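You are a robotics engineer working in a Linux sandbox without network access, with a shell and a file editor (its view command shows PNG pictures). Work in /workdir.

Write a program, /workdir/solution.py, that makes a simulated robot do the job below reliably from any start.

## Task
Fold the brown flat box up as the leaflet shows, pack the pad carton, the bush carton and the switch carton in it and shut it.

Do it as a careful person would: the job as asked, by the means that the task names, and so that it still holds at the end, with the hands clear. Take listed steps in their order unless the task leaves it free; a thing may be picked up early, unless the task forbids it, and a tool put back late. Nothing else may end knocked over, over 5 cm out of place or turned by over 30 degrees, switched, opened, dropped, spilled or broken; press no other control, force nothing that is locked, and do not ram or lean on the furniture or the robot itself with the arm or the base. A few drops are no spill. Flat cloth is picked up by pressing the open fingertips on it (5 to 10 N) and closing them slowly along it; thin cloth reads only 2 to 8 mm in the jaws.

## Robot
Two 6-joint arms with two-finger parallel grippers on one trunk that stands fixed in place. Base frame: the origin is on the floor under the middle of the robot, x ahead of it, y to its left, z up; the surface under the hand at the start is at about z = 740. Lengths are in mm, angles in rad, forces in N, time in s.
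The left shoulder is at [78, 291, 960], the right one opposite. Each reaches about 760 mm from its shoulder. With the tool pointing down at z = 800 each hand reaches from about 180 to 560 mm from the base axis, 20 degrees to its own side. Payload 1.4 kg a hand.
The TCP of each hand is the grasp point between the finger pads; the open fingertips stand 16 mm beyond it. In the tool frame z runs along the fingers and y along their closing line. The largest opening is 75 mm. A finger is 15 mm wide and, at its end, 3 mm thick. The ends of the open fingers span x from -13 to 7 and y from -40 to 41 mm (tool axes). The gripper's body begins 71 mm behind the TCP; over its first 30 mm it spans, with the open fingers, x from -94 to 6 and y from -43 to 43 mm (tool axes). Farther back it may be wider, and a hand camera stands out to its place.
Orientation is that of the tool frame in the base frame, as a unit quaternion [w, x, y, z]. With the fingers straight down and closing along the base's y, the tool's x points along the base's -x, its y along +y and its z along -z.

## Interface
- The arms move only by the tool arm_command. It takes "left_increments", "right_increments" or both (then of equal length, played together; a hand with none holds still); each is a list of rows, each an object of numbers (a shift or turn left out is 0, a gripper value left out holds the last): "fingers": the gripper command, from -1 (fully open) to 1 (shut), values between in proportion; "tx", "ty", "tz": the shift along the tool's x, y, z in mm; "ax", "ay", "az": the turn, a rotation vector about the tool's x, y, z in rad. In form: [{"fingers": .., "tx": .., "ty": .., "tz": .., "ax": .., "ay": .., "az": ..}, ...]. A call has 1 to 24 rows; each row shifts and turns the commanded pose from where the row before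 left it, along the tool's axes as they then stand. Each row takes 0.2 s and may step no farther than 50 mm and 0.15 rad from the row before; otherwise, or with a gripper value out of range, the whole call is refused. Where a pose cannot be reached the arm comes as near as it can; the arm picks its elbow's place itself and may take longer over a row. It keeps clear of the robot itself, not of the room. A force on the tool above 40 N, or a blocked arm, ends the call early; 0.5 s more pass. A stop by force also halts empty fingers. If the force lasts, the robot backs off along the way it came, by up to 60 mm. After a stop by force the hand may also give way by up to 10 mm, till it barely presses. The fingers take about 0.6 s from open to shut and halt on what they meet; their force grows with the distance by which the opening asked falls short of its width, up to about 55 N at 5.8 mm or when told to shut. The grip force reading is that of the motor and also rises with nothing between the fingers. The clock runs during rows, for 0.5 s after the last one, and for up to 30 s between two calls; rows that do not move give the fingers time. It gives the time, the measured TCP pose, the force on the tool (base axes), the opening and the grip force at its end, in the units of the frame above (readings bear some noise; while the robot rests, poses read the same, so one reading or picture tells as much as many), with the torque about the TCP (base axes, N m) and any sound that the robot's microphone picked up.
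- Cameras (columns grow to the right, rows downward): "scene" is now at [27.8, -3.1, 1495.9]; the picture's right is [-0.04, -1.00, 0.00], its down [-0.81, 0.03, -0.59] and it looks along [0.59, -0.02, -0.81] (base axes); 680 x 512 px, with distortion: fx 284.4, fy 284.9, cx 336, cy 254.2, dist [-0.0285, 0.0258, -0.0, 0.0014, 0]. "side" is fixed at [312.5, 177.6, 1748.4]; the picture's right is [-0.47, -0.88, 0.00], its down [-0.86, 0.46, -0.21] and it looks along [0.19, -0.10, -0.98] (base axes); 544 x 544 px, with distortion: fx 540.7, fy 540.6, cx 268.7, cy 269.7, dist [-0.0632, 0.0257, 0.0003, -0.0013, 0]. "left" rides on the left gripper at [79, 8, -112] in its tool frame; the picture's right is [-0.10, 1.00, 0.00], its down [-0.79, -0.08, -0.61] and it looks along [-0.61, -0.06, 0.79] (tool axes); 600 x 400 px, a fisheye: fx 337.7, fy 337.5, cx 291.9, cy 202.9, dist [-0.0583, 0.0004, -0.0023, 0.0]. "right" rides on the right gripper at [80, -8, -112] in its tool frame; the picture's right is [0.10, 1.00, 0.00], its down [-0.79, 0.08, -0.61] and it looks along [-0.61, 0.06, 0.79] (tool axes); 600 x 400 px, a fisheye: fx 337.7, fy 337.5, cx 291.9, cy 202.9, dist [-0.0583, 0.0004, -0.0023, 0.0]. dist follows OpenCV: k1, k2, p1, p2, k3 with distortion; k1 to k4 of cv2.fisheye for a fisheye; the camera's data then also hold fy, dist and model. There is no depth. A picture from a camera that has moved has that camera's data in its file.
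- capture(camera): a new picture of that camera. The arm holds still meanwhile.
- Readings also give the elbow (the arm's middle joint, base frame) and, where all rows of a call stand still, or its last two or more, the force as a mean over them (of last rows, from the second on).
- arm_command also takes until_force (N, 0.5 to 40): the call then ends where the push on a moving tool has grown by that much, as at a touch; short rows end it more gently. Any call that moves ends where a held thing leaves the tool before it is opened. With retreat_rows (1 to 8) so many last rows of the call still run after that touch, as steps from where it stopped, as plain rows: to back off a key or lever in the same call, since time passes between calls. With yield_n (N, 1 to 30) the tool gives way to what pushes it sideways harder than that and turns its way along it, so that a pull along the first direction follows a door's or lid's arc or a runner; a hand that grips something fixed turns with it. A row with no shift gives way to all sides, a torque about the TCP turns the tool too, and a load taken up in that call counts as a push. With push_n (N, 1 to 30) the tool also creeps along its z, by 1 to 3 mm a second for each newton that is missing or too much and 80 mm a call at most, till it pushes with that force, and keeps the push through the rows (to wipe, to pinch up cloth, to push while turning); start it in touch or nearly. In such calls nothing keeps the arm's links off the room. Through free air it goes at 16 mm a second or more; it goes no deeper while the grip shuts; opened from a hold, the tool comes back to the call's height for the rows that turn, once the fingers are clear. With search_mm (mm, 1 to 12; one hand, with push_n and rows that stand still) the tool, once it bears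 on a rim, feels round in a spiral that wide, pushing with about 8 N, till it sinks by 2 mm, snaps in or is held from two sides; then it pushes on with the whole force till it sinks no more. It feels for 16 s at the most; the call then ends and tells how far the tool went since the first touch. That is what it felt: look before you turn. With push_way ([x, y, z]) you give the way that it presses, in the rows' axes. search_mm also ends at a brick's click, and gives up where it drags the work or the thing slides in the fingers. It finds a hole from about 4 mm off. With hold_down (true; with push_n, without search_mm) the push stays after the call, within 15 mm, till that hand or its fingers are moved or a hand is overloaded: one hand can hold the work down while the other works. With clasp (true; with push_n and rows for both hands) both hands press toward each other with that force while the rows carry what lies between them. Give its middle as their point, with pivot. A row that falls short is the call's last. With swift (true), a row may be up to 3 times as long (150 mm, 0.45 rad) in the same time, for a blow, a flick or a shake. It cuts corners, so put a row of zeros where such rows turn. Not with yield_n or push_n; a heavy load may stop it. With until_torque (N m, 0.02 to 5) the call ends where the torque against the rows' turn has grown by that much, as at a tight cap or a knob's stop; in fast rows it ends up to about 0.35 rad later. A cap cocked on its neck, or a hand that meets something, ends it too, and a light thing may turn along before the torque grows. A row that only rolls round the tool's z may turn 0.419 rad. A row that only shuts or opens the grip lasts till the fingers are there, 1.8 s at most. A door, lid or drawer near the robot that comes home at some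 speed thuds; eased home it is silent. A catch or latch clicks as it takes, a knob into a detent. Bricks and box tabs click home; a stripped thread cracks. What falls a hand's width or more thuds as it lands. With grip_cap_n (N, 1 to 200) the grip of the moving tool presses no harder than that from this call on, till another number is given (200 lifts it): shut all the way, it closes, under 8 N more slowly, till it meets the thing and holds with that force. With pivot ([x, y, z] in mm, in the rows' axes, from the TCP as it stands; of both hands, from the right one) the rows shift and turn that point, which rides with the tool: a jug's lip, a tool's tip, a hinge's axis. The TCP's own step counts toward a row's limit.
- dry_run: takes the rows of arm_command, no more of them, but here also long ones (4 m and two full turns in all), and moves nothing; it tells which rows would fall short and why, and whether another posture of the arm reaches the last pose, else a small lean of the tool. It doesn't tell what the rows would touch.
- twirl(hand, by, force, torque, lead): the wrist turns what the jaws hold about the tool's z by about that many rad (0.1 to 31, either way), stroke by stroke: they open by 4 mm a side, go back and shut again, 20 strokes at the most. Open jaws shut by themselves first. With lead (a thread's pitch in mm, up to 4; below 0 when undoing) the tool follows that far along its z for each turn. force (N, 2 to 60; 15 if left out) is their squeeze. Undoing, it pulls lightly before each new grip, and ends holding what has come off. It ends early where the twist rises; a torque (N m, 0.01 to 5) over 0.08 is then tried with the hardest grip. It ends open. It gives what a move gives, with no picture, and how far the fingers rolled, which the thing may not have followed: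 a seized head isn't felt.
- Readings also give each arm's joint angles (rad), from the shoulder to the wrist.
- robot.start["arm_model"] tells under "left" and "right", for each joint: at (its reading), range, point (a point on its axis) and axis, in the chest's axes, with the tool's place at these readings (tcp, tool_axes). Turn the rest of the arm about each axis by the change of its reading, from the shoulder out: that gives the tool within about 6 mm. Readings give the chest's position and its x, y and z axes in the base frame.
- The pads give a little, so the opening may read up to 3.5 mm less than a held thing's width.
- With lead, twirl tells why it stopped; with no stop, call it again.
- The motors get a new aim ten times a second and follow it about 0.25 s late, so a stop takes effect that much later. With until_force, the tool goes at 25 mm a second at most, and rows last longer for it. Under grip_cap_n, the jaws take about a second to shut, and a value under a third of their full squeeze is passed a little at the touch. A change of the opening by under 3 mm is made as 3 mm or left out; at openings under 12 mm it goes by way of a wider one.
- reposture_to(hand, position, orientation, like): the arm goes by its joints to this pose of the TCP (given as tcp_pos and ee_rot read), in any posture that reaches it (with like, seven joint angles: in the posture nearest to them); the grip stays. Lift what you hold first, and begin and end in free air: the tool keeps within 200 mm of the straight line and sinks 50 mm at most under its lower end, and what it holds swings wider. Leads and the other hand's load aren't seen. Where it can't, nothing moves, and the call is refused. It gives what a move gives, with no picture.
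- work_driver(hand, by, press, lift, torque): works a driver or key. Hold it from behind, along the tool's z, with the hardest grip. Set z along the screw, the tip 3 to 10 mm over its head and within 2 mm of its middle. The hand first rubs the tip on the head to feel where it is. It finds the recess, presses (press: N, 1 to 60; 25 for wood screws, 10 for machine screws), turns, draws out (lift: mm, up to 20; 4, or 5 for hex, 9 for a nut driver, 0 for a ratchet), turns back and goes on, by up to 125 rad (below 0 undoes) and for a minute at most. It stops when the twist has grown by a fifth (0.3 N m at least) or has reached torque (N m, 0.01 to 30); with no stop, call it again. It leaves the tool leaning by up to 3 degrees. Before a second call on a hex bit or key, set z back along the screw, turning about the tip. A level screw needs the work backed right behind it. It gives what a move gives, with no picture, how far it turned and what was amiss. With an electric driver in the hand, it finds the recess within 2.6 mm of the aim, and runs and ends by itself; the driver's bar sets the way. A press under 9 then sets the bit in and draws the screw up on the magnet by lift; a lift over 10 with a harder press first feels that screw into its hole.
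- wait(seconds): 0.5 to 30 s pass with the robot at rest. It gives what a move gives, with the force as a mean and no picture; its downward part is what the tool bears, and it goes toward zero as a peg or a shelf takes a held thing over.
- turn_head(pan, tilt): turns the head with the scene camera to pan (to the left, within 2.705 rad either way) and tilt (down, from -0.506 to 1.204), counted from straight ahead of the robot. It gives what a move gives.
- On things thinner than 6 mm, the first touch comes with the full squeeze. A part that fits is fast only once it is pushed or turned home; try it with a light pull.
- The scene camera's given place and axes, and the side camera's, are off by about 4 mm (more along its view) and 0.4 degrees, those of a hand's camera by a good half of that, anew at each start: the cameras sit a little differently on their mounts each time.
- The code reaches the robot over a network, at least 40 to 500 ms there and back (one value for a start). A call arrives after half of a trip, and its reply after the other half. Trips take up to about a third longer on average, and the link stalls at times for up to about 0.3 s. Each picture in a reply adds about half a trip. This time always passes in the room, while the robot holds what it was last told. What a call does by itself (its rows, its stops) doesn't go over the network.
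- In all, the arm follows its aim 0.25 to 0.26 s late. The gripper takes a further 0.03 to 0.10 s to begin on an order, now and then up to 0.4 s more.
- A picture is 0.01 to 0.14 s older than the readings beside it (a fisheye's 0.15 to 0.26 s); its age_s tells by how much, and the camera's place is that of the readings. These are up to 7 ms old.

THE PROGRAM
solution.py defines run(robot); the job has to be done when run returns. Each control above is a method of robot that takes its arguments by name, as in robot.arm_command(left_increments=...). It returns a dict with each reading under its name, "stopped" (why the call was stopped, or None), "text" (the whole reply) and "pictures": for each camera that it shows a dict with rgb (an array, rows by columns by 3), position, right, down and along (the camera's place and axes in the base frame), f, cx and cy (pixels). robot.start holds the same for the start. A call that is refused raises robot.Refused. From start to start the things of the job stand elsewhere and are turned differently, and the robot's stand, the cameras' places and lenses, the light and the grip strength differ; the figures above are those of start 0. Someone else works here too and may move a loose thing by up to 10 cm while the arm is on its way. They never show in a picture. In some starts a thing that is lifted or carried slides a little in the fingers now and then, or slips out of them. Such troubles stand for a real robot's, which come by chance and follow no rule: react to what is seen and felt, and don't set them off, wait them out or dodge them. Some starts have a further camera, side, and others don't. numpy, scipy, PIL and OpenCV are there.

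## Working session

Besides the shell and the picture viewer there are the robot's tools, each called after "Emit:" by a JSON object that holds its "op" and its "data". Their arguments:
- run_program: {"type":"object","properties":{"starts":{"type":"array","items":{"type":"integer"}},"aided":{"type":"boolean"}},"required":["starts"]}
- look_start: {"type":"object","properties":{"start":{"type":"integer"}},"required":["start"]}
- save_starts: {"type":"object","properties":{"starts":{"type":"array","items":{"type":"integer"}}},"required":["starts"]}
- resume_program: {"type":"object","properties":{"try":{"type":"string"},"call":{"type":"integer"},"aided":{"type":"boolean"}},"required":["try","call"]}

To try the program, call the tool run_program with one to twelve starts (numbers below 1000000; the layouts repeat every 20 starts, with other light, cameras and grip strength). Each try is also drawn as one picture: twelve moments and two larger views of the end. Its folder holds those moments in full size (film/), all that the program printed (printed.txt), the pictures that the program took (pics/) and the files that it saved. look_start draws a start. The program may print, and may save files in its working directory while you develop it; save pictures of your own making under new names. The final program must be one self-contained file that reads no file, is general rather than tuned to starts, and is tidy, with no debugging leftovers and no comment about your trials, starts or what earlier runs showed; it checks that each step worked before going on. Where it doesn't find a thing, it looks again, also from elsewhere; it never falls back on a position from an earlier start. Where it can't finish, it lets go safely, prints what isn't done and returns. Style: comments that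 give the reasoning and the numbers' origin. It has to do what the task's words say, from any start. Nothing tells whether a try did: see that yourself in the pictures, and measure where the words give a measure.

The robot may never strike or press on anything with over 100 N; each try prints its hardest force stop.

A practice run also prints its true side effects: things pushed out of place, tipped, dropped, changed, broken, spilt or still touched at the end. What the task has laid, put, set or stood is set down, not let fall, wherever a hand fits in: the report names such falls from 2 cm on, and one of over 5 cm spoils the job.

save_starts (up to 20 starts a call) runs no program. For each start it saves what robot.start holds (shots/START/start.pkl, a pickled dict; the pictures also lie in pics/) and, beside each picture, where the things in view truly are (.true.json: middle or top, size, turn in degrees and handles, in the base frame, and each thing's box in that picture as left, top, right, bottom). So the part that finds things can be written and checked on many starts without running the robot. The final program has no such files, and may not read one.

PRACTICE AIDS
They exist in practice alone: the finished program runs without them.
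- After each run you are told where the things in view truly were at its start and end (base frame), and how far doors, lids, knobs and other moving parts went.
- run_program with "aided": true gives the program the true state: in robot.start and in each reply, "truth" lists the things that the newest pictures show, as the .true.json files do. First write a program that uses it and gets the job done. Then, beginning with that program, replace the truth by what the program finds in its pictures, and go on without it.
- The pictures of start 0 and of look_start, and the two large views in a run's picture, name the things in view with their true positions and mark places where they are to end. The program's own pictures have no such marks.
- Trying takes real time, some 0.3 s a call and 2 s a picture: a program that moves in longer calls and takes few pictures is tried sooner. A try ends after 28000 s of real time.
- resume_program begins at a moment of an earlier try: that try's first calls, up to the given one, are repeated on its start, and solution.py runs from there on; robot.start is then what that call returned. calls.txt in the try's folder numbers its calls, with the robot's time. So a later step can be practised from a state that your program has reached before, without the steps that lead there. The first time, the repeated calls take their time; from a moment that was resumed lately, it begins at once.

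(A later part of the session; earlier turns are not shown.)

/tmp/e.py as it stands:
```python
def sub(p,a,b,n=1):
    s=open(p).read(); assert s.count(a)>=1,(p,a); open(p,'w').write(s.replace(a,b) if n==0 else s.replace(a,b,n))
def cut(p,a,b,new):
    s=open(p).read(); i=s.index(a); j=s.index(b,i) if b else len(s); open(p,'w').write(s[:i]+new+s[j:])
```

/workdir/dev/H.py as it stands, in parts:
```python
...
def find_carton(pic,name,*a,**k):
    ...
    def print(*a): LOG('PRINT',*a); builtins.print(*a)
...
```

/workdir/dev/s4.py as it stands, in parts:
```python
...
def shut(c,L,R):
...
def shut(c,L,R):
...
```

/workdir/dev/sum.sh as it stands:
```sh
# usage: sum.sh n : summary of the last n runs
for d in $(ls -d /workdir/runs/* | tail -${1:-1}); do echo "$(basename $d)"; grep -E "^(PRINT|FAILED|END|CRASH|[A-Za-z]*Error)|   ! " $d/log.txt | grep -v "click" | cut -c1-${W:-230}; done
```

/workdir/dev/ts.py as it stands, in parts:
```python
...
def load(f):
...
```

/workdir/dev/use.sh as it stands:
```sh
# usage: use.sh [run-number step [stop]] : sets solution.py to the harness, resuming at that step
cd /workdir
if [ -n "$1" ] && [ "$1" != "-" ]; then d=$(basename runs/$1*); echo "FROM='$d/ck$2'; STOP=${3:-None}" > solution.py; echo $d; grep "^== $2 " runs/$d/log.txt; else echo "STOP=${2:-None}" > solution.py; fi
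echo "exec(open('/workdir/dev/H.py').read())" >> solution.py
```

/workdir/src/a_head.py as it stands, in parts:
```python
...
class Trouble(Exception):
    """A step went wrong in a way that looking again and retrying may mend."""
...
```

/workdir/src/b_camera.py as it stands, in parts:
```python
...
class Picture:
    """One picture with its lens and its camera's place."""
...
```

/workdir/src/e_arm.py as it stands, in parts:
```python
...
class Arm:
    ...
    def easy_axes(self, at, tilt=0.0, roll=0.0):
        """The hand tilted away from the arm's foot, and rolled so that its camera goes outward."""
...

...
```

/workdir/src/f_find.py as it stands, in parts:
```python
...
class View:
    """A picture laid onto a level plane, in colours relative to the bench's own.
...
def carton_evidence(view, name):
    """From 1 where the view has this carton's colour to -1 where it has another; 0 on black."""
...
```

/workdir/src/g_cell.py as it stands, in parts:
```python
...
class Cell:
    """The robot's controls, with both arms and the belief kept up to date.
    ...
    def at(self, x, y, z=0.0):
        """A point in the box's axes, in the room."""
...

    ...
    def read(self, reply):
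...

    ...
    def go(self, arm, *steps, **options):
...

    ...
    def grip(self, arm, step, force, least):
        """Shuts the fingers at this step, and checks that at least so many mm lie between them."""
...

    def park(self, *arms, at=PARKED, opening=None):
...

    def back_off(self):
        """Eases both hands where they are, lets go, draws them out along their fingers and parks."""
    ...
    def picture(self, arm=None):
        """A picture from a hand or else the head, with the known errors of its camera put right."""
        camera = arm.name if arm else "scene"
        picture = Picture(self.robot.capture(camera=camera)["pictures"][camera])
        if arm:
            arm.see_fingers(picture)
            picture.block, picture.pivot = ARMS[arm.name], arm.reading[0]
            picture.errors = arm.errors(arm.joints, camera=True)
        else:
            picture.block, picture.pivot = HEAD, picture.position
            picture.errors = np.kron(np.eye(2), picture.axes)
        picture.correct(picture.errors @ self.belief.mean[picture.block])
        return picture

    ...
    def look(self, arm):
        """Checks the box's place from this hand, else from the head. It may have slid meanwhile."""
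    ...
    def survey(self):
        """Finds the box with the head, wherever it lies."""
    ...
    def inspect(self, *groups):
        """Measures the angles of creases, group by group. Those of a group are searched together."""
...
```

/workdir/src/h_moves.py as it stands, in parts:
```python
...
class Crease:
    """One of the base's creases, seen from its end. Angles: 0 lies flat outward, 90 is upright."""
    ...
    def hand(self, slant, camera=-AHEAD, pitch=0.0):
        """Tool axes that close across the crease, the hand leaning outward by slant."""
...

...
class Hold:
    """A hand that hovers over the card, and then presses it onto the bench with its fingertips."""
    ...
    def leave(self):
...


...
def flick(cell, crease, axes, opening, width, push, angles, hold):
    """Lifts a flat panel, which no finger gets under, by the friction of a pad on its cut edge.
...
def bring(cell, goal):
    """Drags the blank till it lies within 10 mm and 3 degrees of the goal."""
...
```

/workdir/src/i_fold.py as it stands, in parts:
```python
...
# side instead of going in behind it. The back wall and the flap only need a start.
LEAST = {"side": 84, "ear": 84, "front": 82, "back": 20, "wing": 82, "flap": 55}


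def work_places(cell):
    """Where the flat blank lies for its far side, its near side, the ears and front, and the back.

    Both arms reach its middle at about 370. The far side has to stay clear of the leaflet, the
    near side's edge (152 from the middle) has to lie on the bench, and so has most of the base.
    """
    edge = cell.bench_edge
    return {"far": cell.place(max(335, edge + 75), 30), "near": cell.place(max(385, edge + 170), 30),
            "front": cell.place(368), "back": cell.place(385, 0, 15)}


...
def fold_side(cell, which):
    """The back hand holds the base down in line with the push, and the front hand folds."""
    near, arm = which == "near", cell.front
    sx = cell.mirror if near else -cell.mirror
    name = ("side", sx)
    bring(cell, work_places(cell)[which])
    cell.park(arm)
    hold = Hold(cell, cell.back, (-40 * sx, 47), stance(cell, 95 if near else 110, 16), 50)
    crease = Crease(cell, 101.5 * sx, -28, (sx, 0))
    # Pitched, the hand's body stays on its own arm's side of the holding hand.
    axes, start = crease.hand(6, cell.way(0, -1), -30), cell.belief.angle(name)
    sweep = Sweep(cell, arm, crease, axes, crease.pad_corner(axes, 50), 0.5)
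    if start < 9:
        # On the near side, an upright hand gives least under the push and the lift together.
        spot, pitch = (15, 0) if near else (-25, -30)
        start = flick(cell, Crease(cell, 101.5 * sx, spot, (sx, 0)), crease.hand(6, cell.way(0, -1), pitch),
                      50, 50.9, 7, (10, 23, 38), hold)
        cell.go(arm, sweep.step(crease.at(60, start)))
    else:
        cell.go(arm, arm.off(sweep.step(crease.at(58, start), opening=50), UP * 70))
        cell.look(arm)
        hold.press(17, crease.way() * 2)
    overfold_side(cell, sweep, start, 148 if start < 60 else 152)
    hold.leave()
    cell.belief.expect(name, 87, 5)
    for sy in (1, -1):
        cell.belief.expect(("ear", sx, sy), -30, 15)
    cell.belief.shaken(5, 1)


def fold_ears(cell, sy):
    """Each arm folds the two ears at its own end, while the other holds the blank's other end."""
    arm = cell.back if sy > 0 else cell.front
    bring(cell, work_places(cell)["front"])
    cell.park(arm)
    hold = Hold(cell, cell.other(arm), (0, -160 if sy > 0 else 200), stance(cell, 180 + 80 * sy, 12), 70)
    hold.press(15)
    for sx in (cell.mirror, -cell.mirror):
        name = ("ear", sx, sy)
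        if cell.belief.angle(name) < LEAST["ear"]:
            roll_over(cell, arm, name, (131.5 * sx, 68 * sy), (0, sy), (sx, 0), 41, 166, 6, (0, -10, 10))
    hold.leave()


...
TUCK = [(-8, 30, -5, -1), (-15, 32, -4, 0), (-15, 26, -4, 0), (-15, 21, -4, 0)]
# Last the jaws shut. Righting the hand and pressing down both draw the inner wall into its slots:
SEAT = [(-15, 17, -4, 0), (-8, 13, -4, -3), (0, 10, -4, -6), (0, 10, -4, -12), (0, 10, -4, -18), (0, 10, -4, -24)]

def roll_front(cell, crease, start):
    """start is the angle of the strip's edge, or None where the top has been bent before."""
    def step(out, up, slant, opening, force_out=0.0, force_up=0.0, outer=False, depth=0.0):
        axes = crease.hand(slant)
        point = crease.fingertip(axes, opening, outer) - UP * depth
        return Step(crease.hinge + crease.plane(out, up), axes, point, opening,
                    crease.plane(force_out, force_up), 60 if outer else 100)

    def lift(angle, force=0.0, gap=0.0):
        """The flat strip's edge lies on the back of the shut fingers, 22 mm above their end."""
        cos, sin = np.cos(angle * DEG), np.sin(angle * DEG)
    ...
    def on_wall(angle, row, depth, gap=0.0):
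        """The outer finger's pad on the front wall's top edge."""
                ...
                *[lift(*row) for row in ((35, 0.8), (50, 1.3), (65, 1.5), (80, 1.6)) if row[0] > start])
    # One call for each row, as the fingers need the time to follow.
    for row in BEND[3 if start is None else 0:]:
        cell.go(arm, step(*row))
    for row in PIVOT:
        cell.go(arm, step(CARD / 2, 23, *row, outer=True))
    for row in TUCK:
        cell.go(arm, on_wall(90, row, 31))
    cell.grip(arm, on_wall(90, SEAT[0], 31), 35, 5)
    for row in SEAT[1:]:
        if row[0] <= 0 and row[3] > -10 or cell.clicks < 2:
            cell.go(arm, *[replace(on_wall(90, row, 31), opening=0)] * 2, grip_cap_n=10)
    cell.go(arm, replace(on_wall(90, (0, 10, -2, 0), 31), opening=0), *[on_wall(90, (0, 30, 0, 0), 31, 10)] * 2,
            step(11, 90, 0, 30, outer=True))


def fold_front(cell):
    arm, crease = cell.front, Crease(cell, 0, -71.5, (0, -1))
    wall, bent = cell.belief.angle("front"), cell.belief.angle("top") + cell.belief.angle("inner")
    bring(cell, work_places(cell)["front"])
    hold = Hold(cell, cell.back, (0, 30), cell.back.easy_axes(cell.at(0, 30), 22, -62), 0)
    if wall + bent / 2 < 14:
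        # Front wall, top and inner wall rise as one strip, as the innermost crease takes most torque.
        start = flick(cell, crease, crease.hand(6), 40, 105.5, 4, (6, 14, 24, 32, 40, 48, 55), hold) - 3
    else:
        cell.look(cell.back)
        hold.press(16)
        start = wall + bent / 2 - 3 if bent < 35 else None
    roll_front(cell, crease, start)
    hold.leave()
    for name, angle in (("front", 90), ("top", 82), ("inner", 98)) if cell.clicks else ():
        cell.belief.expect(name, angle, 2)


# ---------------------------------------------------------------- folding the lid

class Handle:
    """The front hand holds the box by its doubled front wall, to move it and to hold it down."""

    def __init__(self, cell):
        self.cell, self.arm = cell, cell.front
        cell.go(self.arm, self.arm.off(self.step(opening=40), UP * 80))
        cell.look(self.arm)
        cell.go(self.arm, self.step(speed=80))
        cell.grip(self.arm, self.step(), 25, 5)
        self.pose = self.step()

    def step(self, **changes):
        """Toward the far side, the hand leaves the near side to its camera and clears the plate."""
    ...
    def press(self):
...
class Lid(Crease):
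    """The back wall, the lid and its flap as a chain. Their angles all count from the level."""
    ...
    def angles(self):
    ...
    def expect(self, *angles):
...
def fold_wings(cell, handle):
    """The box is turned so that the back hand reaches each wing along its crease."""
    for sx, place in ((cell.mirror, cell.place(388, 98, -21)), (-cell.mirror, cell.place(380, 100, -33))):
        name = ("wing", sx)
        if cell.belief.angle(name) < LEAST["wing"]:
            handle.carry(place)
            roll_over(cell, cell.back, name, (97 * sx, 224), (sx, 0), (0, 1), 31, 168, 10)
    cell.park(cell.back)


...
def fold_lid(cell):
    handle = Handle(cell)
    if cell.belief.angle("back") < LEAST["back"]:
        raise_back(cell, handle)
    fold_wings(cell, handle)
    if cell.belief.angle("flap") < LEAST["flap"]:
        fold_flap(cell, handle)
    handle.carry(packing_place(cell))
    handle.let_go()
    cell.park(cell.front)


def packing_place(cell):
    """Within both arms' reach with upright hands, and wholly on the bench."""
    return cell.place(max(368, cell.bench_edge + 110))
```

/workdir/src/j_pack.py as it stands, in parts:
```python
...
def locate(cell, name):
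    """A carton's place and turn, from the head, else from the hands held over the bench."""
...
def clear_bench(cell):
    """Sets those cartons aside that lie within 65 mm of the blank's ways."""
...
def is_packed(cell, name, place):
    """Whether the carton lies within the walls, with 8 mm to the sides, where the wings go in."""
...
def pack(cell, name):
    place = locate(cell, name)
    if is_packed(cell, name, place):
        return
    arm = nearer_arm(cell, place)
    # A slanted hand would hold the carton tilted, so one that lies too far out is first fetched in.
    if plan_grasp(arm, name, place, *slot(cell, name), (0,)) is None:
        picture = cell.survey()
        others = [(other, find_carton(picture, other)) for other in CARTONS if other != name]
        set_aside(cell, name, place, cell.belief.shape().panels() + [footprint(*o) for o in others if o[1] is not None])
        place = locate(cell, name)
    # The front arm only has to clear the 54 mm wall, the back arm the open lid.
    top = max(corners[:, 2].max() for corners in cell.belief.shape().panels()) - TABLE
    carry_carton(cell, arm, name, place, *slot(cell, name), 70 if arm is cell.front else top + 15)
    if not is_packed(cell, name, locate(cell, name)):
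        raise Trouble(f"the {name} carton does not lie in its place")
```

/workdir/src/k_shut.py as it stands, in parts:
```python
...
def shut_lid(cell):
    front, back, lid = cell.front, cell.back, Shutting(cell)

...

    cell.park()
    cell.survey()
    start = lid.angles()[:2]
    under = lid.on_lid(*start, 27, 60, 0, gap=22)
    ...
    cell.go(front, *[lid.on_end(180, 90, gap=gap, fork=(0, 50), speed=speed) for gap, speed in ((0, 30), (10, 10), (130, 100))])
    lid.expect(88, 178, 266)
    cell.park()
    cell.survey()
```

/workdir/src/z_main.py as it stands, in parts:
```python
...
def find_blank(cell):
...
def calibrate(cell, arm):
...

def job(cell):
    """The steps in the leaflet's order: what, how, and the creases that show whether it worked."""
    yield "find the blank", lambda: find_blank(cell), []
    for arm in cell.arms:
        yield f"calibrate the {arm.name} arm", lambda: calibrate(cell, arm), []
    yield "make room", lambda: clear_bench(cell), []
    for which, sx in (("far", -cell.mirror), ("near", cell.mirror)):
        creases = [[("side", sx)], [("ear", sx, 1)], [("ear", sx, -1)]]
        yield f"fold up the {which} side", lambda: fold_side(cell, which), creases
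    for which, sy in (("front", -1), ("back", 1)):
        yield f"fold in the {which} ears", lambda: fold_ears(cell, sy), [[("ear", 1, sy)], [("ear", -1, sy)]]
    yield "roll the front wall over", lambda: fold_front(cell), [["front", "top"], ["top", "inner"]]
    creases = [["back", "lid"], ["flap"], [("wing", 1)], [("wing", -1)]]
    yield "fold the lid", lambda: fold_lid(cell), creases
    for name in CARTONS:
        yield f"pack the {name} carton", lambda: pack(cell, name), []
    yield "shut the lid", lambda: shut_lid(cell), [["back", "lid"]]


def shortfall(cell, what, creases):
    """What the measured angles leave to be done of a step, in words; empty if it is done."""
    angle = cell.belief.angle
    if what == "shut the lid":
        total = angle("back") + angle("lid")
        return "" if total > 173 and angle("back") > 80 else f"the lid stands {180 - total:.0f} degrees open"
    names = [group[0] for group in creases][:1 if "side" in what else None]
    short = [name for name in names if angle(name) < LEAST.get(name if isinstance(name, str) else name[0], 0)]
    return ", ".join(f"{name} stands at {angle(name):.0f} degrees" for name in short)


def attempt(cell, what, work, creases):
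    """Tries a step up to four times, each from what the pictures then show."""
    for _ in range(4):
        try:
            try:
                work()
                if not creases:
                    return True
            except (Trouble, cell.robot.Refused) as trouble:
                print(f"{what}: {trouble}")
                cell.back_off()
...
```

```bash
cd /workdir
cat > /tmp/p.py <<'E'
exec(open('/tmp/e.py').read())
F='src/i_fold.py'
cut(F,'# Last the jaws shut.','\n\ndef roll_front','''# Last, in a light grip, righting the hand and pressing down draw the inner wall into its slots:
SEAT = [(-8, 13, -4, -3), (0, 10, -4, -6), (0, 10, -4, -12), (0, 10, -4, -18), (0, 10, -4, -24)]
''')
cut(F,'    cell.grip(arm, on_wall(90, SEAT[0], 31), 35, 5)','    cell.go(arm, replace(on_wall(90, (0, 10, -2, 0)','''    cell.grip(arm, on_wall(90, (-15, 17, -4, 0), 31), 35, 5)
    for number, row in enumerate(SEAT):
        if number < 2 or cell.clicks < 2:
            cell.go(arm, *[replace(on_wall(90, row, 31), opening=0)] * 2, grip_cap_n=10)
''')
sub(F,"            step(11, 90, 0, 30, outer=True))","            step(11, 90, 0, 30, outer=True), grip_cap_n=200)")
sub(F,"cell.go(arm, replace(on_wall(90, (0, 10, -2, 0), 31), opening=0), *[on_wall(90, (0, 30, 0, 0), 31, 10)] * 2,\n            step(11, 90, 0, 30, outer=True), grip_cap_n=200)",
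"cell.go(arm, replace(on_wall(90, (0, 10, -2, 0), 31), opening=0))\n    cell.go(arm, *[on_wall(90, (0, 30, 0, 0), 31, 10)] * 2, step(11, 90, 0, 30, outer=True), grip_cap_n=200)")
cut(F,'def fold_front(cell):','# ---------------------------------------------------------------- folding the lid','''def fold_front(cell):
    if cell.clicks:
        return
    arm, crease = cell.front, Crease(cell, 0, -71.5, (0, -1))
    wall, bent = cell.belief.angle("front"), cell.belief.angle("top") + cell.belief.angle("inner")
    bring(cell, work_places(cell)["front"])
    hold = Hold(cell, cell.back, (0, 30), cell.back.easy_axes(cell.at(0, 30), 22, -62), 0)
    if wall + bent / 2 < 14:
        # Front wall, top and inner wall rise as one strip, as the innermost crease takes most torque.
        start = flick(cell, crease, crease.hand(6), 40, 105.5, 4, (6, 14, 24, 32, 40, 48, 55), hold) - 3
    else:
        cell.look(cell.back)
        hold.press(16)
        start = wall + bent / 2 - 3 if bent < 35 else None
    roll_front(cell, crease, start)
    hold.leave()


def check_front(cell):
    """The tabs click as they go home. Without that the wall springs back out."""
    if not cell.clicks:
        cell.inspect(["front", "top"], ["top", "inner"])
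        raise Trouble("the tabs have not clicked home")
    for name, angle in (("front", 90), ("top", 82), ("inner", 98)):
        cell.belief.expect(name, angle, 1)
    cell.park()
    cell.survey()


''')
sub(F,'''LEAST = {"side": 84, "ear": 84, "front": 82, "back": 20, "wing": 82, "flap": 55}
''','''LEAST = {"side": 84, "ear": 84, "back": 20, "wing": 82, "flap": 55}


def is_folded(cell, crease):
    return cell.belief.angle(crease) >= LEAST[crease if crease in LEAST else crease[0]]


def check_creases(cell, creases, *groups):
    """Checks these creases in pictures. The groups are further ones to measure along with them."""
    cell.inspect(*groups, *[[crease] for crease in creases if not any(crease in group for group in groups)])
    for crease in creases:
        if not is_folded(cell, crease):
            raise Trouble(f"{crease} stands at {cell.belief.angle(crease):.0f} degrees")
''')
sub(F,'''    name = ("side", sx)
    bring(''','''    name = ("side", sx)
    if is_folded(cell, name):
        return
    bring(''')
sub(F,'if cell.belief.angle(name) < LEAST["ear"]:','if not is_folded(cell, name):')
sub(F,'if cell.belief.angle(name) < LEAST["wing"]:','if not is_folded(cell, name):')
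sub(F,'if cell.belief.angle("back") < LEAST["back"]:','if not is_folded(cell, "back"):')
sub(F,'if cell.belief.angle("flap") < LEAST["flap"]:','if not is_folded(cell, "flap"):')
# checks take the groups to measure in order, and the creases to judge
cut(F,'def check_creases','\n\ndef work_places','''def check_creases(cell, creases, *groups):
    """Measures these groups of creases, or else these creases one by one, and checks the latter."""
    cell.inspect(*groups or [[crease] for crease in creases])
    for crease in creases:
        if not is_folded(cell, crease):
            raise Trouble(f"{crease} stands at {cell.belief.angle(crease):.0f} degrees")
''')
Z='src/z_main.py'
cut(Z,'def job(cell):',None,'''def job(cell):
    """The steps in the leaflet's order: what, how it is done, and how it is checked."""
    yield "find the blank", lambda: find_blank(cell), cell.survey
    for arm in cell.arms:
        yield f"calibrate the {arm.name} arm", lambda: calibrate(cell, arm), cell.survey
    yield "make room", lambda: clear_bench(cell), cell.survey
    for which, sx in (("far", -cell.mirror), ("near", cell.mirror)):
        yield (f"fold up the {which} side", lambda: fold_side(cell, which),
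               lambda: check_creases(cell, [("side", sx)], [("side", sx)], [("ear", sx, 1)], [("ear", sx, -1)]))
    for which, sy in (("front", -1), ("back", 1)):
        yield (f"fold in the {which} ears", lambda: fold_ears(cell, sy),
               lambda: check_creases(cell, [("ear", 1, sy), ("ear", -1, sy)]))
    yield "roll the front wall over", lambda: fold_front(cell), lambda: check_front(cell)
    yield "fold the lid", lambda: fold_lid(cell), lambda: check_lid(cell)
    for name in CARTONS:
        yield f"pack the {name} carton", lambda: pack(cell, name), lambda: check_packed(cell, name)
    yield "shut the lid", lambda: shut_lid(cell), lambda: check_shut(cell)


def attempt(cell, what, work, check):
    """Tries a step up to four times. Each try leaves out what the last check found done."""
    for _ in range(4):
        done = True
        for part in (work, check):
            try:
                part()
            except (Trouble, cell.robot.Refused) as trouble:
                print(f"{what}: {trouble}")
                done = False
                with suppress(Trouble, cell.robot.Refused):
                    cell.back_off()
        if done:
            return True
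    return False


def run(robot):
    cell = Cell(robot)
    steps = job(cell)
    for what, work, check in steps:
        if not attempt(cell, what, work, check):
            print("Not done:", ", ".join([what] + [step[0] for step in steps]))
            return
    print("The box is folded, packed and shut.")
''')
sub(F,'''def packing_place(cell):''','''def check_lid(cell):
    wings = [("wing", 1), ("wing", -1)]
    check_creases(cell, ["back", "flap", *wings], ["back", "lid"], ["flap"], wings[:1], wings[1:])


def packing_place(cell):''')
P='src/j_pack.py'
sub(P,'''    if not is_packed(cell, name, locate(cell, name)):
        raise Trouble(f"the {name} carton does not lie in its place")''','''

def check_packed(cell, name):
    if not is_packed(cell, name, locate(cell, name)):
        raise Trouble(f"the {name} carton does not lie in its place")''')
K='src/k_shut.py'
sub(K,'''    lid.expect(88, 178, 266)
    cell.park()
    cell.survey()
''','''    lid.expect(88, 178, 266)


def is_shut(cell):
    back, lid = Lid(cell).angles()[:2]
    return back > 80 and lid > 173


def check_shut(cell):
    cell.inspect(["back", "lid"])
    if not is_shut(cell):
        raise Trouble(f"the lid stands {180 - Lid(cell).angles()[1]:.0f} degrees open")
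''')
sub(K,'''    cell.park()
    cell.survey()
    start = lid''','''    if is_shut(cell):
        return
    cell.park()
    cell.survey()
    start = lid''')
G='src/g_cell.py'
sub(G,'''        picture = Picture(self.robot.capture(camera=camera)["pictures"][camera])
''','''        reply = self.robot.capture(camera=camera)
        self.clicks += reply["text"].count("click")
        picture = Picture(reply["pictures"][camera])
''')
E
python3 /tmp/p.py; sh dev/use.sh 089_start19 8; python3 dev/oc.py 190 180 8 13; cut -c1-200 log.txt | tail -40; cat dev/oc.py | head -60
```

```text
089_start19
== 8 roll the front wall over call 250 t 520.7 real 899
== 8 roll the front wall over
   35 roll_front:158 hands:11.3,body,body
   36 roll_front:158 hands:14.1,body,body
== 9 fold the lid
   67 roll_over:209 box:-5.0,mid-,flap
   68 roll_over:212 box:-5.0,mid-,flap
   74 roll_over:209 box:-5.0,mid+,flap
   75 roll_over:212 box:-5.0,mid+,flap
   81 fold_flap:321 box:-13.2,body,flap
   82 fold_flap:323 box:-11.0,body,flap
   83 leave_flap:269 box:-8.1,mid-,flap
== 10 pack the pad carton
exec(open('/workdir/dev/O.py').read())
E,yaw,a,b=map(int,sys.argv[1:5])
c=offline((400,30,yaw),E)
for i,(what,work,d) in enumerate(job(c)):
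    if a<=i<=b:
        LOG('==',i,what)
        try: work()
        except Trouble as e: LOG('TROUBLE',e)
        if 'side' in what:
            for k in CREASES:
                if k[0]=='ear' and c.belief.angle(k)<0: c.belief.expect(k,-38,1)Traceback (most recent call last):
  File "/workdir/dev/oc.py", line 7, in <module>
    try: work()
         ~~~~^^
  File "/workdir/src/z_main.py", line 43, in <lambda>
    yield f"pack the {name} carton", lambda: pack(cell, name), lambda: check_packed(cell, name)
                                             ~~~~^^^^^^^^^^^^
  File "/workdir/src/j_pack.py", line 136, in pack
    place = locate(cell, name)
  File "/workdir/src/j_pack.py", line 11, in locate
    place = find_carton(cell.survey(), name)
  File "/workdir/src/f_find.py", line 94, in find_carton
    view = View(picture, floor + size[2], *window)
  File "/workdir/src/f_find.py", line 10, in __init__
    self.eye, self.height, self.corner, self.step = picture.position, height, vec(*corner), step
                                                    ^^^^^^^^^^^^^^^^
AttributeError: 'NoneType' object has no attribute 'position'
```

Emit:
{"op": "resume_program", "data": {"try": "089_start19", "call": 250, "aided": true}}

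```text
start 19: the program ran to its end; ended at 935 s after 207 calls; force stops 0; side effects: none; picture: runs/098_start19/film.png
truly, at the start (base frame, mm): brown flat box middle [362.0, 166.0, 741.0], turned 152.0 degrees; pad carton middle [419.0, 461.0, 748.0], turned -111.0 degrees; brown flat box inside top [361.0, 165.0, 743.0], turned 152.0 degrees; bush carton middle [380.0, -187.0, 750.0], turned 165.0 degrees; switch carton middle [464.0, -70.0, 751.0], turned -70.0 degrees; brown flat box lid middle [273.0, -1.0, 741.0], turned to -0.0 degrees (shut 90.0, open 0.0); brown flat box lid flap middle [232.0, -78.0, 741.0], turned to 0.0 degrees (shut 90.0, open 0.0); brown flat box left lid wing middle [374.0, -58.0, 741.0], turned to 0.0 degrees (shut 90.0, open 0.0); brown flat box back wall middle [316.0, 80.0, 741.0], turned to -0.0 degrees (shut 90.0, open 0.0); brown flat box right lid wing middle [169.0, 51.0, 741.0], turned to 0.0 degrees (shut 90.0, open 0.0); brown flat box left back ear middle [429.0, 21.0, 741.0], turned to 0.0 degrees (shut 90.0, open 0.0); brown flat box front wall middle [408.0, 252.0, 741.0], turned to -0.0 degrees (shut 90.0, open 0.0); brown flat box right side middle [250.0, 226.0, 741.0], turned to 0.0 degrees (shut 90.0, open 0.0); brown flat box right back ear middle [204.0, 140.0, 741.0], turned to 0.0 degrees (shut 90.0, open 0.0); brown flat box right front ear middle [296.0, 312.0, 741.0], turned to -0.0 degrees (shut 90.0, open 0.0); brown flat box wall top middle [421.0, 277.0, 741.0], turned to -0.0 degrees (shut 90.0, open 0.0)
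truly, at the end (base frame, mm): brown flat box middle [369.0, -2.0, 741.0], turned -179.0 degrees; pad carton middle [419.0, 461.0, 748.0], turned -111.0 degrees; brown flat box inside top [369.0, -3.0, 743.0], turned -179.0 degrees; bush carton middle [421.0, -391.0, 750.0], turned 164.0 degrees; switch carton middle [317.0, -390.0, 751.0], turned -72.0 degrees; brown flat box lid flap middle [372.0, -218.0, 866.0], turned to 62.8 degrees (shut 90.0, open 0.0); brown flat box right lid wing middle [275.0, -163.0, 819.0], turned to 91.7 degrees (shut 90.0, open 0.0); brown flat box lid middle [371.0, -172.0, 803.0], turned to 19.1 degrees (shut 90.0, open 0.0); brown flat box left lid wing middle [467.0, -161.0, 819.0], turned to 92.6 degrees (shut 90.0, open 0.0); brown flat box back wall middle [371.0, -97.0, 751.0], turned to 21.0 degrees (shut 90.0, open 0.0); brown flat box wall top middle [368.0, 67.0, 793.0], turned to 83.7 degrees (shut 90.0, open 0.0); brown flat box right front ear middle [296.0, 66.0, 767.0], turned to 89.6 degrees (shut 90.0, open 0.0); brown flat box right back ear middle [297.0, -71.0, 767.0], turned to 89.8 degrees (shut 90.0, open 0.0); brown flat box front wall middle [368.0, 70.0, 767.0], turned to 89.5 degrees (shut 90.0, open 0.0); brown flat box inner wall middle [369.0, 63.0, 768.0], turned to 95.5 degrees (shut 90.0, open 0.0); brown flat box left front ear middle [441.0, 68.0, 768.0], turned to 89.6 degrees (shut 90.0, open 0.0)
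truly, parts that move: brown flat box lid turns from 90 (shut) to 0 (open) degrees: -0 at the start, -2.1 to 50.5 on the way, 19.1 at the end; brown flat box lid flap turns from 90 (shut) to 0 (open) degrees: 0 at the start, -20.2 to 126.3 on the way, 62.8 at the end; brown flat box left lid wing turns from 90 (shut) to 0 (open) degrees: 0 at the start, -3.8 to 160.5 on the way, 92.6 at the end; brown flat box back wall turns from 90 (shut) to 0 (open) degrees: -0 at the start, -1.2 to 89.7 on the way, 21 at the end; brown flat box right lid wing turns from 90 (shut) to 0 (open) degrees: 0 at the start, -0.5 to 154.7 on the way, 91.7 at the end; brown flat box left back ear turns from 90 (shut) to 0 (open) degrees: 0 at the start, 0 to 91.4 on the way, 90.9 at the end; brown flat box front wall turns from 90 (shut) to 0 (open) degrees: -0 at the start, -0.6 to 90.6 on the way, 89.5 at the end; brown flat box right side turns from 90 (shut) to 0 (open) degrees: 0 at the start, 0 to 90.6 on the way, 90.2 at the end
fold the lid: the box is not where it was
fold the lid: flap stands at 4 degrees
/workdir/src/f_find.py:82: RuntimeWarning: invalid value encountered in divide
  level = np.minimum(view.light / nearby - 1.1, 0.11 - np.abs(view.red - view.blue))
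/workdir/src/f_find.py:42: RuntimeWarning: overflow encountered in cast
  evidence = np.pad(evidence, ((height // 2,) * 2, (width // 2,) * 2)).astype("f4")
  return umr_sum(a, axis, dtype, out, keepdims, initial, where)
pack the pad carton: the pad carton is not under the hand
pack the pad carton: the pad carton does not lie in its place
pack the pad carton: the pad carton is not under the hand
pack the pad carton: the pad carton does not lie in its place
pack the pad carton: the pad carton is not under the hand
pack the pad carton: the pad carton does not lie in its place
pack the pad carton: the pad carton is not under the hand
pack the pad carton: the pad carton does not lie in its place
```

```bash
cd /workdir; sh dev/sum.sh 1; grep "^==" $(ls -d runs/* | tail -1)/log.txt
```

```text
098_start19
PRINT fold the lid: the box is not where it was
PRINT fold the lid: flap stands at 4 degrees
PRINT pack the pad carton: the pad carton is not under the hand
PRINT pack the pad carton: the pad carton does not lie in its place
PRINT pack the pad carton: the pad carton is not under the hand
PRINT pack the pad carton: the pad carton does not lie in its place
PRINT pack the pad carton: the pad carton is not under the hand
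PRINT pack the pad carton: the pad carton does not lie in its place
PRINT pack the pad carton: the pad carton is not under the hand
PRINT pack the pad carton: the pad carton does not lie in its place
FAILED pack the pad carton
END #457 box [369, -2, 741] -179.0 t0 front=90 top=84 inner=96 back=21 lid=19 flap=63 w+=92 w-=93 e++=90 e+-=90 e--=90  pad[419, 461, 748, -111, 0] bush[421, -391, 750, 164, 0] switch[317, -390, 751, -72, 0] t 934.7 real 596
== 8 roll the front wall over call 250 t 0 real 0
== 9 fold the lid call 316 t 615.6 real 158
== 10 pack the pad carton call 405 t 851.8 real 515
```

```bash
cd /workdir; sed -n '/^== 9/,/^== 10/p' runs/098_start19/log.txt | cut -c1-190; sed -n '/^== 10/,$p' runs/098_start19/log.txt | head -14| cut -c1-190
```

```text
== 9 fold the lid call 316 t 615.6 real 158
__init__:203 f e[0,0,1] o40 F[4,-2,0] #317 
   fit p318 94 dbox [0.7 1.3] -0.3
__init__:205 f e[0,0,2] o40 F[0,0,0] #319 
__init__:206 f e[1,0,-1] o9 F[0,-1,1] #320 box [365, 1, 741] 180.0 t0 
carry:223 f e[2,-2,-5] o9 F[-3,2,-1] #321 box [381, 1, 745] -165.0 t1 
press:218 f e[0,-2,-1] o9 F[1,1,11] #322 box [382, 0, 742] -165.0 t0 
   fit p323 203 dbox [1.2 2.6] -0.4
raise_back:287 f e[1,0,-1] o9 F[-1,1,0] #324 box [380, 11, 780] -165.0 t32 
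take_flap:262 b e[1,-2,-2] o20 F[-1,1,-1] #325 
take_flap:264 b e[1,-2,-2] o2 F[-1,1,-1] #326 box [380, 11, 779] -165.0 t32 lid=-2 flap=4
raise_back:290 f e[-2,-1,3] o9 F[2,-4,0] b e[-2,2,-2] o2 F[1,-1,2] #327 box [388, 0, 747] -165.0 t1 lid=12 flap=0
press:218 f e[-3,1,-1] o9 F[1,-2,10] #328 box [388, -1, 744] -165.0 t2 
raise_back:293 b e[-2,0,3] o2 F[4,3,-2] #329 back=89 lid=8 flap=-5
raise_back:296 b e[-5,-3,19] o2 F[2,0,9] #331 box [389, -1, 741] -164.0 t0 lid=40 flap=-2
raise_back:299 b e[-5,1,4] o2 F[-2,-1,4] #333 box [389, -1, 742] -164.0 t0 lid=50 flap=2
leave_flap:269 b e[0,1,-3] o35 F[1,-1,-2] #334 box [389, -1, 741] -164.0 t0 back=43 lid=24
   fit p335 94 dbox [-2.8  3.1] -0.1
leave_flap:272 b e[1,0,-2] o35 F[2,-2,-2] #336 
carry:223 f e[-1,-1,1] o9 F[3,-2,0] #337 box [386, 95, 751] 158.0 t1 
press:218 f e[-1,-2,-1] o9 F[4,1,11] #338 box [386, 95, 742] 158.0 t0 
roll_over:204 b e[-2,0,-3] o46 F[-1,1,0] #340 box [386, 95, 741] 158.0 t0 
   fit p341 64 dbox [2.1 2. ] -0.3
roll_over:207 b e[-1,0,-3] o16 F[0,-1,1] #342 
roll_over:208 b e[-1,-1,-3] o2 F[0,0,1] #343 
roll_over:209 b e[5,-5,0] o3 F[1,-4,-1] #345 box [385, 99, 743] 156.0 t1 flap=-20 w+=154
roll_over:212 b e[0,2,0] o30 F[0,1,-1] #347 box [386, 97, 743] 157.0 t1 back=40 flap=-8 w+=92
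carry:223 f e[-1,-2,0] o9 F[4,0,0] #348 box [379, 101, 752] 147.0 t1 
press:218 f e[-3,-2,-1] o9 F[1,0,11] #349 box [379, 100, 743] 147.0 t1 
roll_over:204 b e[-1,0,-1] o46 F[1,-1,0] #350 box [379, 100, 742] 147.0 t1 
   fit p351 0 dbox [1. 0.] 0.0 back:42/39 flap:1/-8
   fit p351 0 dbox [1. 0.] 0.0 back:42/39 flap:1/-8
   fit p352 0 dbox [1. 0.] 0.0 back:42/39 flap:1/-8
PRINT fold the lid: the box is not where it was
back_off:110 f e[2,-1,-6] o29 F[1,1,-3] #353 box [379, 100, 741] 147.0 t0 inner=96 lid=21
back_off:110 b e[0,1,-3] o66 F[0,0,-1] #354 
back_off:112 f e[1,0,-3] o29 F[0,3,-1] b e[0,0,-3] o66 F[1,1,-1] #355 
sights:157 f e[1,0,-1] o29 F[0,0,0] b e[0,0,-3] o66 F[3,1,-1] #356 
   fit p357 172 dbox [-6.1 -2.7] -0.1 lid:25/21 flap:1/-8
sights:166 f e[0,1,-2] o75 F[2,0,-2] #358 
sights:168 f e[2,1,0] o75 F[1,2,-2] #360 
sights:166 b e[0,2,-2] o75 F[0,2,-1] #361 
sights:168 b e[0,1,-1] o75 F[2,1,-1] #363 
   scan {'back': (58, 39.2), 'lid': (-4, 21.4)}
   scan {'flap': (4, -7.9)}
   scan {'w+': (100, 91.7)}
   scan {'w-': (-4, 0.3)}
   fit p362 0 dbox [-6.1 -2.7] -0.1 lid:-4/21 flap:4/-8 w+:100/92 w-:-4/0
   fit p362 0 dbox [-6.1 -2.7] -0.1 lid:-4/21 flap:4/-8 w+:100/92 w-:-4/0
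PRINT fold the lid: flap stands at 4 degrees
back_off:110 f e[0,1,0] o75 F[0,-1,-1] #364 
back_off:110 b e[0,1,-1] o75 F[0,0,-2] #365 
back_off:112 f e[1,-1,1] o75 F[0,-1,1] b e[-2,0,0] o75 F[1,0,1] #366 
__init__:203 f e[1,1,1] o40 F[6,0,0] #367 
   fit p368 49 dbox [-0.6  0.3] -0.0 back:56/39
__init__:205 f e[0,2,2] o40 F[2,1,0] #369 
__init__:206 f e[1,0,-3] o9 F[0,0,0] #370 box [378, 98, 742] 147.0 t0 
carry:223 f e[1,0,-5] o9 F[5,1,0] #371 box [379, 97, 748] 147.0 t0 
press:218 f e[0,0,-2] o9 F[-1,0,10] #372 box [380, 97, 741] 147.0 t0 
roll_over:204 b e[-1,0,0] o46 F[0,0,1] #373 
   fit p374 0 dbox [0. 3.] 0.0 back:56/39 flap:4/-8 w-:-5/0
   fit p374 0 dbox [0. 3.] 0.0 back:56/39 flap:4/-8 w-:-5/0
   fit p375 140 dbox [-0.1  2.6] 0.4 back:56/39 flap:6/-8 w-:-6/0
roll_over:207 b e[-1,-1,-1] o16 F[0,2,0] #376 
roll_over:208 b e[-1,4,-4] o2 F[0,3,1] #377 box [381, 99, 741] 147.0 t0 back=44 lid=12 w-=-4
roll_over:209 b e[1,8,-8] o2 F[-1,0,0] #379 box [381, 97, 742] 148.0 t0 back=35 lid=17 flap=-20 w-=160
roll_over:212 b e[0,1,-3] o30 F[0,0,-1] #381 box [381, 97, 741] 148.0 t0 flap=-8 w-=93
fold_wings:310 b e[1,-1,0] o30 F[3,-1,-3] #382 back=38
carry:223 f e[4,1,-7] o9 F[-3,-1,-1] #383 box [393, 2, 745] -162.0 t1 
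press:218 f e[0,-1,-3] o9 F[0,0,10] #384 box [396, 1, 741] -162.0 t0 
   fit p385 117 dbox [ 2.5 -3. ] -2.3 back:56/38 w-:96/93
take_flap:262 b e[0,-1,-2] o20 F[0,0,1] #386 
take_flap:264 b e[0,-2,-2] o2 F[2,0,0] #387 lid=20 flap=1
fold_flap:321 b e[-1,-6,-7] o2 F[3,0,2] #388 box [397, 0, 742] -162.0 t0 back=12 flap=126
fold_flap:323 b e[3,1,-6] o2 F[1,1,0] #390 box [395, 0, 741] -163.0 t0 flap=63
leave_flap:269 b e[1,0,-4] o35 F[-1,1,-2] #391 
   fit p392 93 dbox [-1.6  3.3] 0.2 lid:-17/19 flap:71/63 w+:100/92 w-:97/93
leave_flap:272 b e[1,0,-1] o35 F[2,-2,-3] #393 back=21
carry:223 f e[0,-2,-1] o9 F[1,-2,0] #394 box [371, -3, 751] -179.0 t0 
press:218 f e[0,-2,-2] o9 F[3,-3,9] #395 box [369, -2, 742] -179.0 t0 
let_go:232 f e[0,-3,-2] o30 F[-5,3,0] #396 box [369, -2, 741] -179.0 t0 
fold_lid:336 f e[0,0,-3] o30 F[2,2,-2] #397 
sights:157 f e[0,-1,-3] o30 F[0,0,-2] b e[1,1,-1] o35 F[1,0,-1] #398 
   fit p399 137 dbox [0.7 3.3] -0.4 back:49/21 lid:-18/19 flap:72/63 w+:100/92 w-:98/93
sights:166 f e[1,0,0] o75 F[2,-5,-2] #400 
sights:168 f e[2,0,0] o75 F[2,2,0] #402 
sights:166 b e[2,0,0] o75 F[-2,0,0] #403 
sights:168 b e[2,-2,-1] o75 F[2,-2,-2] #405 
   scan {'back': (26, 21.0), 'lid': (12, 19.1)}
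   scan {'flap': (66, 62.8)}
   scan {'w+': (92, 91.7)}
   scan {'w-': (94, 92.6)}
   fit p404 93 dbox [0.7 2. ] -0.1 back:25/21 lid:13/19 w-:96/93
   fit p404 210 dbox [0.4 4.5] -0.3 back:24/21 lid:14/19 w-:96/93
== 10 pack the pad carton call 405 t 851.8 real 515
== 10 pack the pad carton call 405 t 851.8 real 515
locate:10 f e[1,-1,-1] o75 F[1,0,-1] b e[1,-1,-1] o75 F[0,0,0] #406 
   fit p407 161 dbox [2.2 4.3] -0.4 back:24/21 lid:15/19 w-:96/93
   find pad [3.5 3.5] -1
carry_carton:52 f e[4,0,1] o75 F[3,1,1] #408 
   fit p409 0 dbox [2.2 4.3] -0.4 back:24/21 lid:15/19 w-:96/93
   find pad None
PRINT pack the pad carton: the pad carton is not under the hand
back_off:110 f e[2,0,-2] o75 F[1,2,-1] #410 
back_off:110 b e[0,-2,-3] o75 F[1,1,-1] #411 
back_off:112 f e[1,0,-1] o75 F[-1,0,0] b e[-1,0,-3] o75 F[0,0,-1] #412 
locate:10 f e[1,0,-1] o75 F[-1,-1,1] b e[-1,0,-3] o75 F[0,-1,0] #413 
   fit p414 175 dbox [2.9 4. ] -0.3 back:24/21 lid:15/19 w-:97/93
   find pad [4.5 3.5] -1
```

```bash
cd /workdir; ls runs/098_start19/pics/*.png | tr '\n' ' ' | sed 's#runs/098_start19/pics/##g'; ls runs/098_start19/; cat dev/ts.py; cat dev/sh.py
```

```text
294_left.png 299_left.png 300_right.png 303_left.png 361_scene.png 363_left.png 368_scene.png 380_right.png 387_right.png 398_right.png 399_scene.png 404_scene.png 406_left.png 409_right.png 415_left.png 422_right.png 423_scene.png 433_scene.png 440_right.png 447_scene.png 449_left.png 452_right.png 455_scene.png 457_left.png 462_scene.png 467_scene.png 469_left.png 474_scene.png 479_scene.png 481_left.png 486_scene.png 491_scene.png 493_left.png 498_scene.png 505_scene.png calls.txt
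ck10.pkl
ck8.pkl
ck9.pkl
film
film.png
log.txt
pics
printed.txt
sight363.pkl
sight405.pkl
solution.py
SRC='/workdir/src'
exec(open('/workdir/dev/h.py').read())
def load(f):
    d=pickle.load(open(f,'rb')); b=Belief(); vars(b).update(d['belief']); P=[]
    for v in d['pics']:
        p=Picture(dict(rgb=v['rgb'],position=v['position'],right=v['axes'][:,0],down=v['axes'][:,1],along=v['axes'][:,2],f=1,cx=0,cy=0)); vars(p).update(v); P.append(p)
    return d,b,P
def draw(p,sh):
    im=p.rgb.copy()
    for c in sh.panels():
        pts=np.linspace(c,np.roll(c,-1,0),6,endpoint=False,axis=1).reshape(-1,3); cv2.polylines(im,[(p.project(pts)*16).round().astype('i4')],True,(255,0,0),1,cv2.LINE_AA,4)
    return im
if __name__=='__main__' and len(sys.argv)>1 and sys.argv[1]=='all':
  for f in sorted(glob.glob('/workdir/runs/%s/sight*.pkl'%sys.argv[2])):
    d,b,P=load(f); o=''; t0=time.time()
    G={8:[['front','top'],['top','inner']],9:[['back','lid'],['flap'],[('wing',1)],[('wing',-1)]],13:[['back','lid']]}.get(d['index'],[[k] for k in d['creases']]); K=list(dict.fromkeys(d['creases'])); was=[b.angle(k) for k in K]
    for g in G: b.scan(P,g)
    sc=[b.angle(k) for k in K]; fit=[b.observe(p) for p in P[1:]]
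    for k,w,s in zip(K,was,sc): o+=' %s %.0f>%.0f>%.0f/%.0f'%(nm(k),w,s,b.angle(k),d['angles'].get(k,np.nan))
    o+=' %s %.0fs'%(fit,time.time()-t0)
    print(f[14:-4],d['index'],o,(b.mean[:2]-d['box'][:2]).round())
import sys,glob,numpy as np,cv2
from PIL import Image
cols,sc=int(sys.argv[1]),float(sys.argv[2]); ims=[np.array(Image.open(f).convert('RGB')) for f in sys.argv[3:]]
h=max(i.shape[0] for i in ims); w=max(i.shape[1] for i in ims); M=np.zeros((h*((len(ims)+cols-1)//cols),w*cols,3),'u1')
for k,i in enumerate(ims):
    i=i.copy(); cv2.putText(i,sys.argv[3+k].split('/')[-1][:-4],(4,22),0,.8,(255,255,0),2); M[k//cols*h:k//cols*h+i.shape[0],k%cols*w:k%cols*w+i.shape[1]]=i
Image.fromarray(cv2.resize(M,None,fx=sc,fy=sc,interpolation=cv2.INTER_AREA)).save('/workdir/pics/m.png')
```

```bash
cd /workdir/runs/098_start19/pics; python3 /workdir/dev/sh.py 3 0.8 398_right.png 399_scene.png 404_scene.png 406_left.png 409_right.png 457_left.png
```

```text
(no output)
```

View /workdir/pics/m.png

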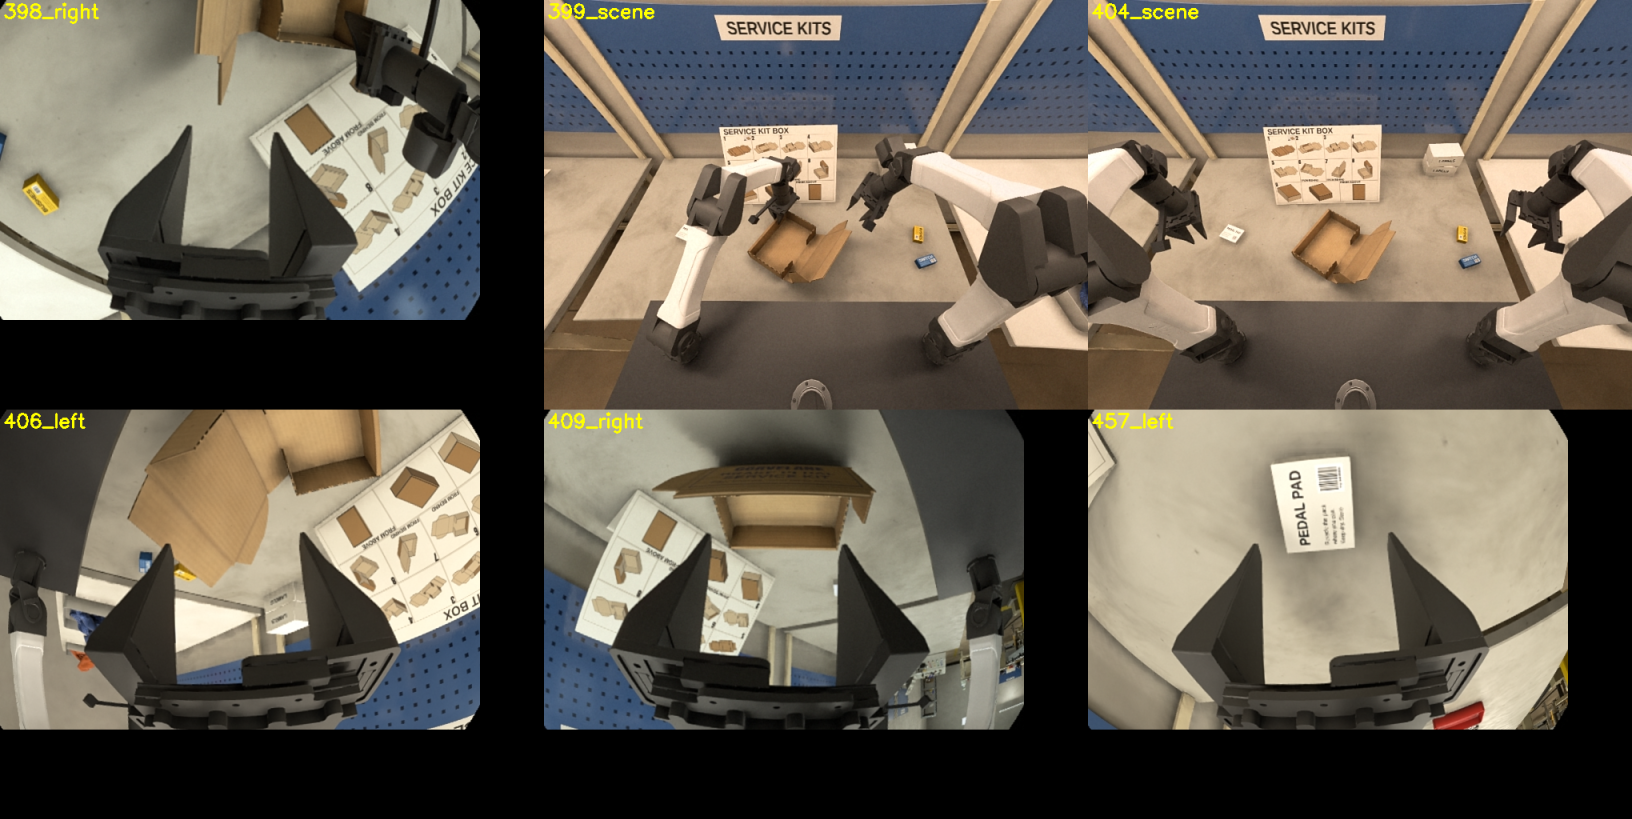

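```bash
cd /workdir; df -h /workdir | tail -1; du -sh runs; cat > /tmp/t1.py <<'E'
import os; os.chdir('/tmp')
SRC='/workdir/src'
exec(open('/workdir/dev/h.py').read())
from PIL import Image
def lp(f):
    d=json.load(open(f+'.json')); d['rgb']=np.array(Image.open(f+'.png').convert('RGB')); return Picture(d)
p=lp('/workdir/runs/098_start19/pics/457_left')
v=View(p,757,vec(419,461)-130,(174,174),1.5)
e=carton_evidence(v,'pad')
print(np.percentile(v.light,[5,25,50,75,95]),find_carton(p,'pad',vec(419,461)))
M=np.hstack([np.clip(v.light*150,0,255),v.bench*255,np.clip(128+(v.red-v.blue)*1000,0,255),(np.nan_to_num(e)+1)*127]).astype('u1')
cv2.imwrite('/workdir/pics/m.png',cv2.resize(M,None,fx=2,fy=2))
E
python3 /tmp/t1.py
```

```text
/dev/vda        252G  2.5G   79G   4% /
1.1G	runs
[0.  0.3 0.9 1.  1.1] None/workdir/src/f_find.py:82: RuntimeWarning: invalid value encountered in divide
  level = np.minimum(view.light / nearby - 1.1, 0.11 - np.abs(view.red - view.blue))
/workdir/src/f_find.py:42: RuntimeWarning: overflow encountered in cast
  evidence = np.pad(evidence, ((height // 2,) * 2, (width // 2,) * 2)).astype("f4")
numpy/_core/_methods.py:51: RuntimeWarning: overflow encountered in reduce
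  return umr_sum(a, axis, dtype, out, keepdims, initial, where)
/tmp/t1.py:11: RuntimeWarning: overflow encountered in multiply
  M=np.hstack([np.clip(v.light*150,0,255),v.bench*255,np.clip(128+(v.red-v.blue)*1000,0,255),(np.nan_to_num(e)+1)*127]).astype('u1')
/tmp/t1.py:11: RuntimeWarning: invalid value encountered in cast
  M=np.hstack([np.clip(v.light*150,0,255),v.bench*255,np.clip(128+(v.red-v.blue)*1000,0,255),(np.nan_to_num(e)+1)*127]).astype('u1')
```

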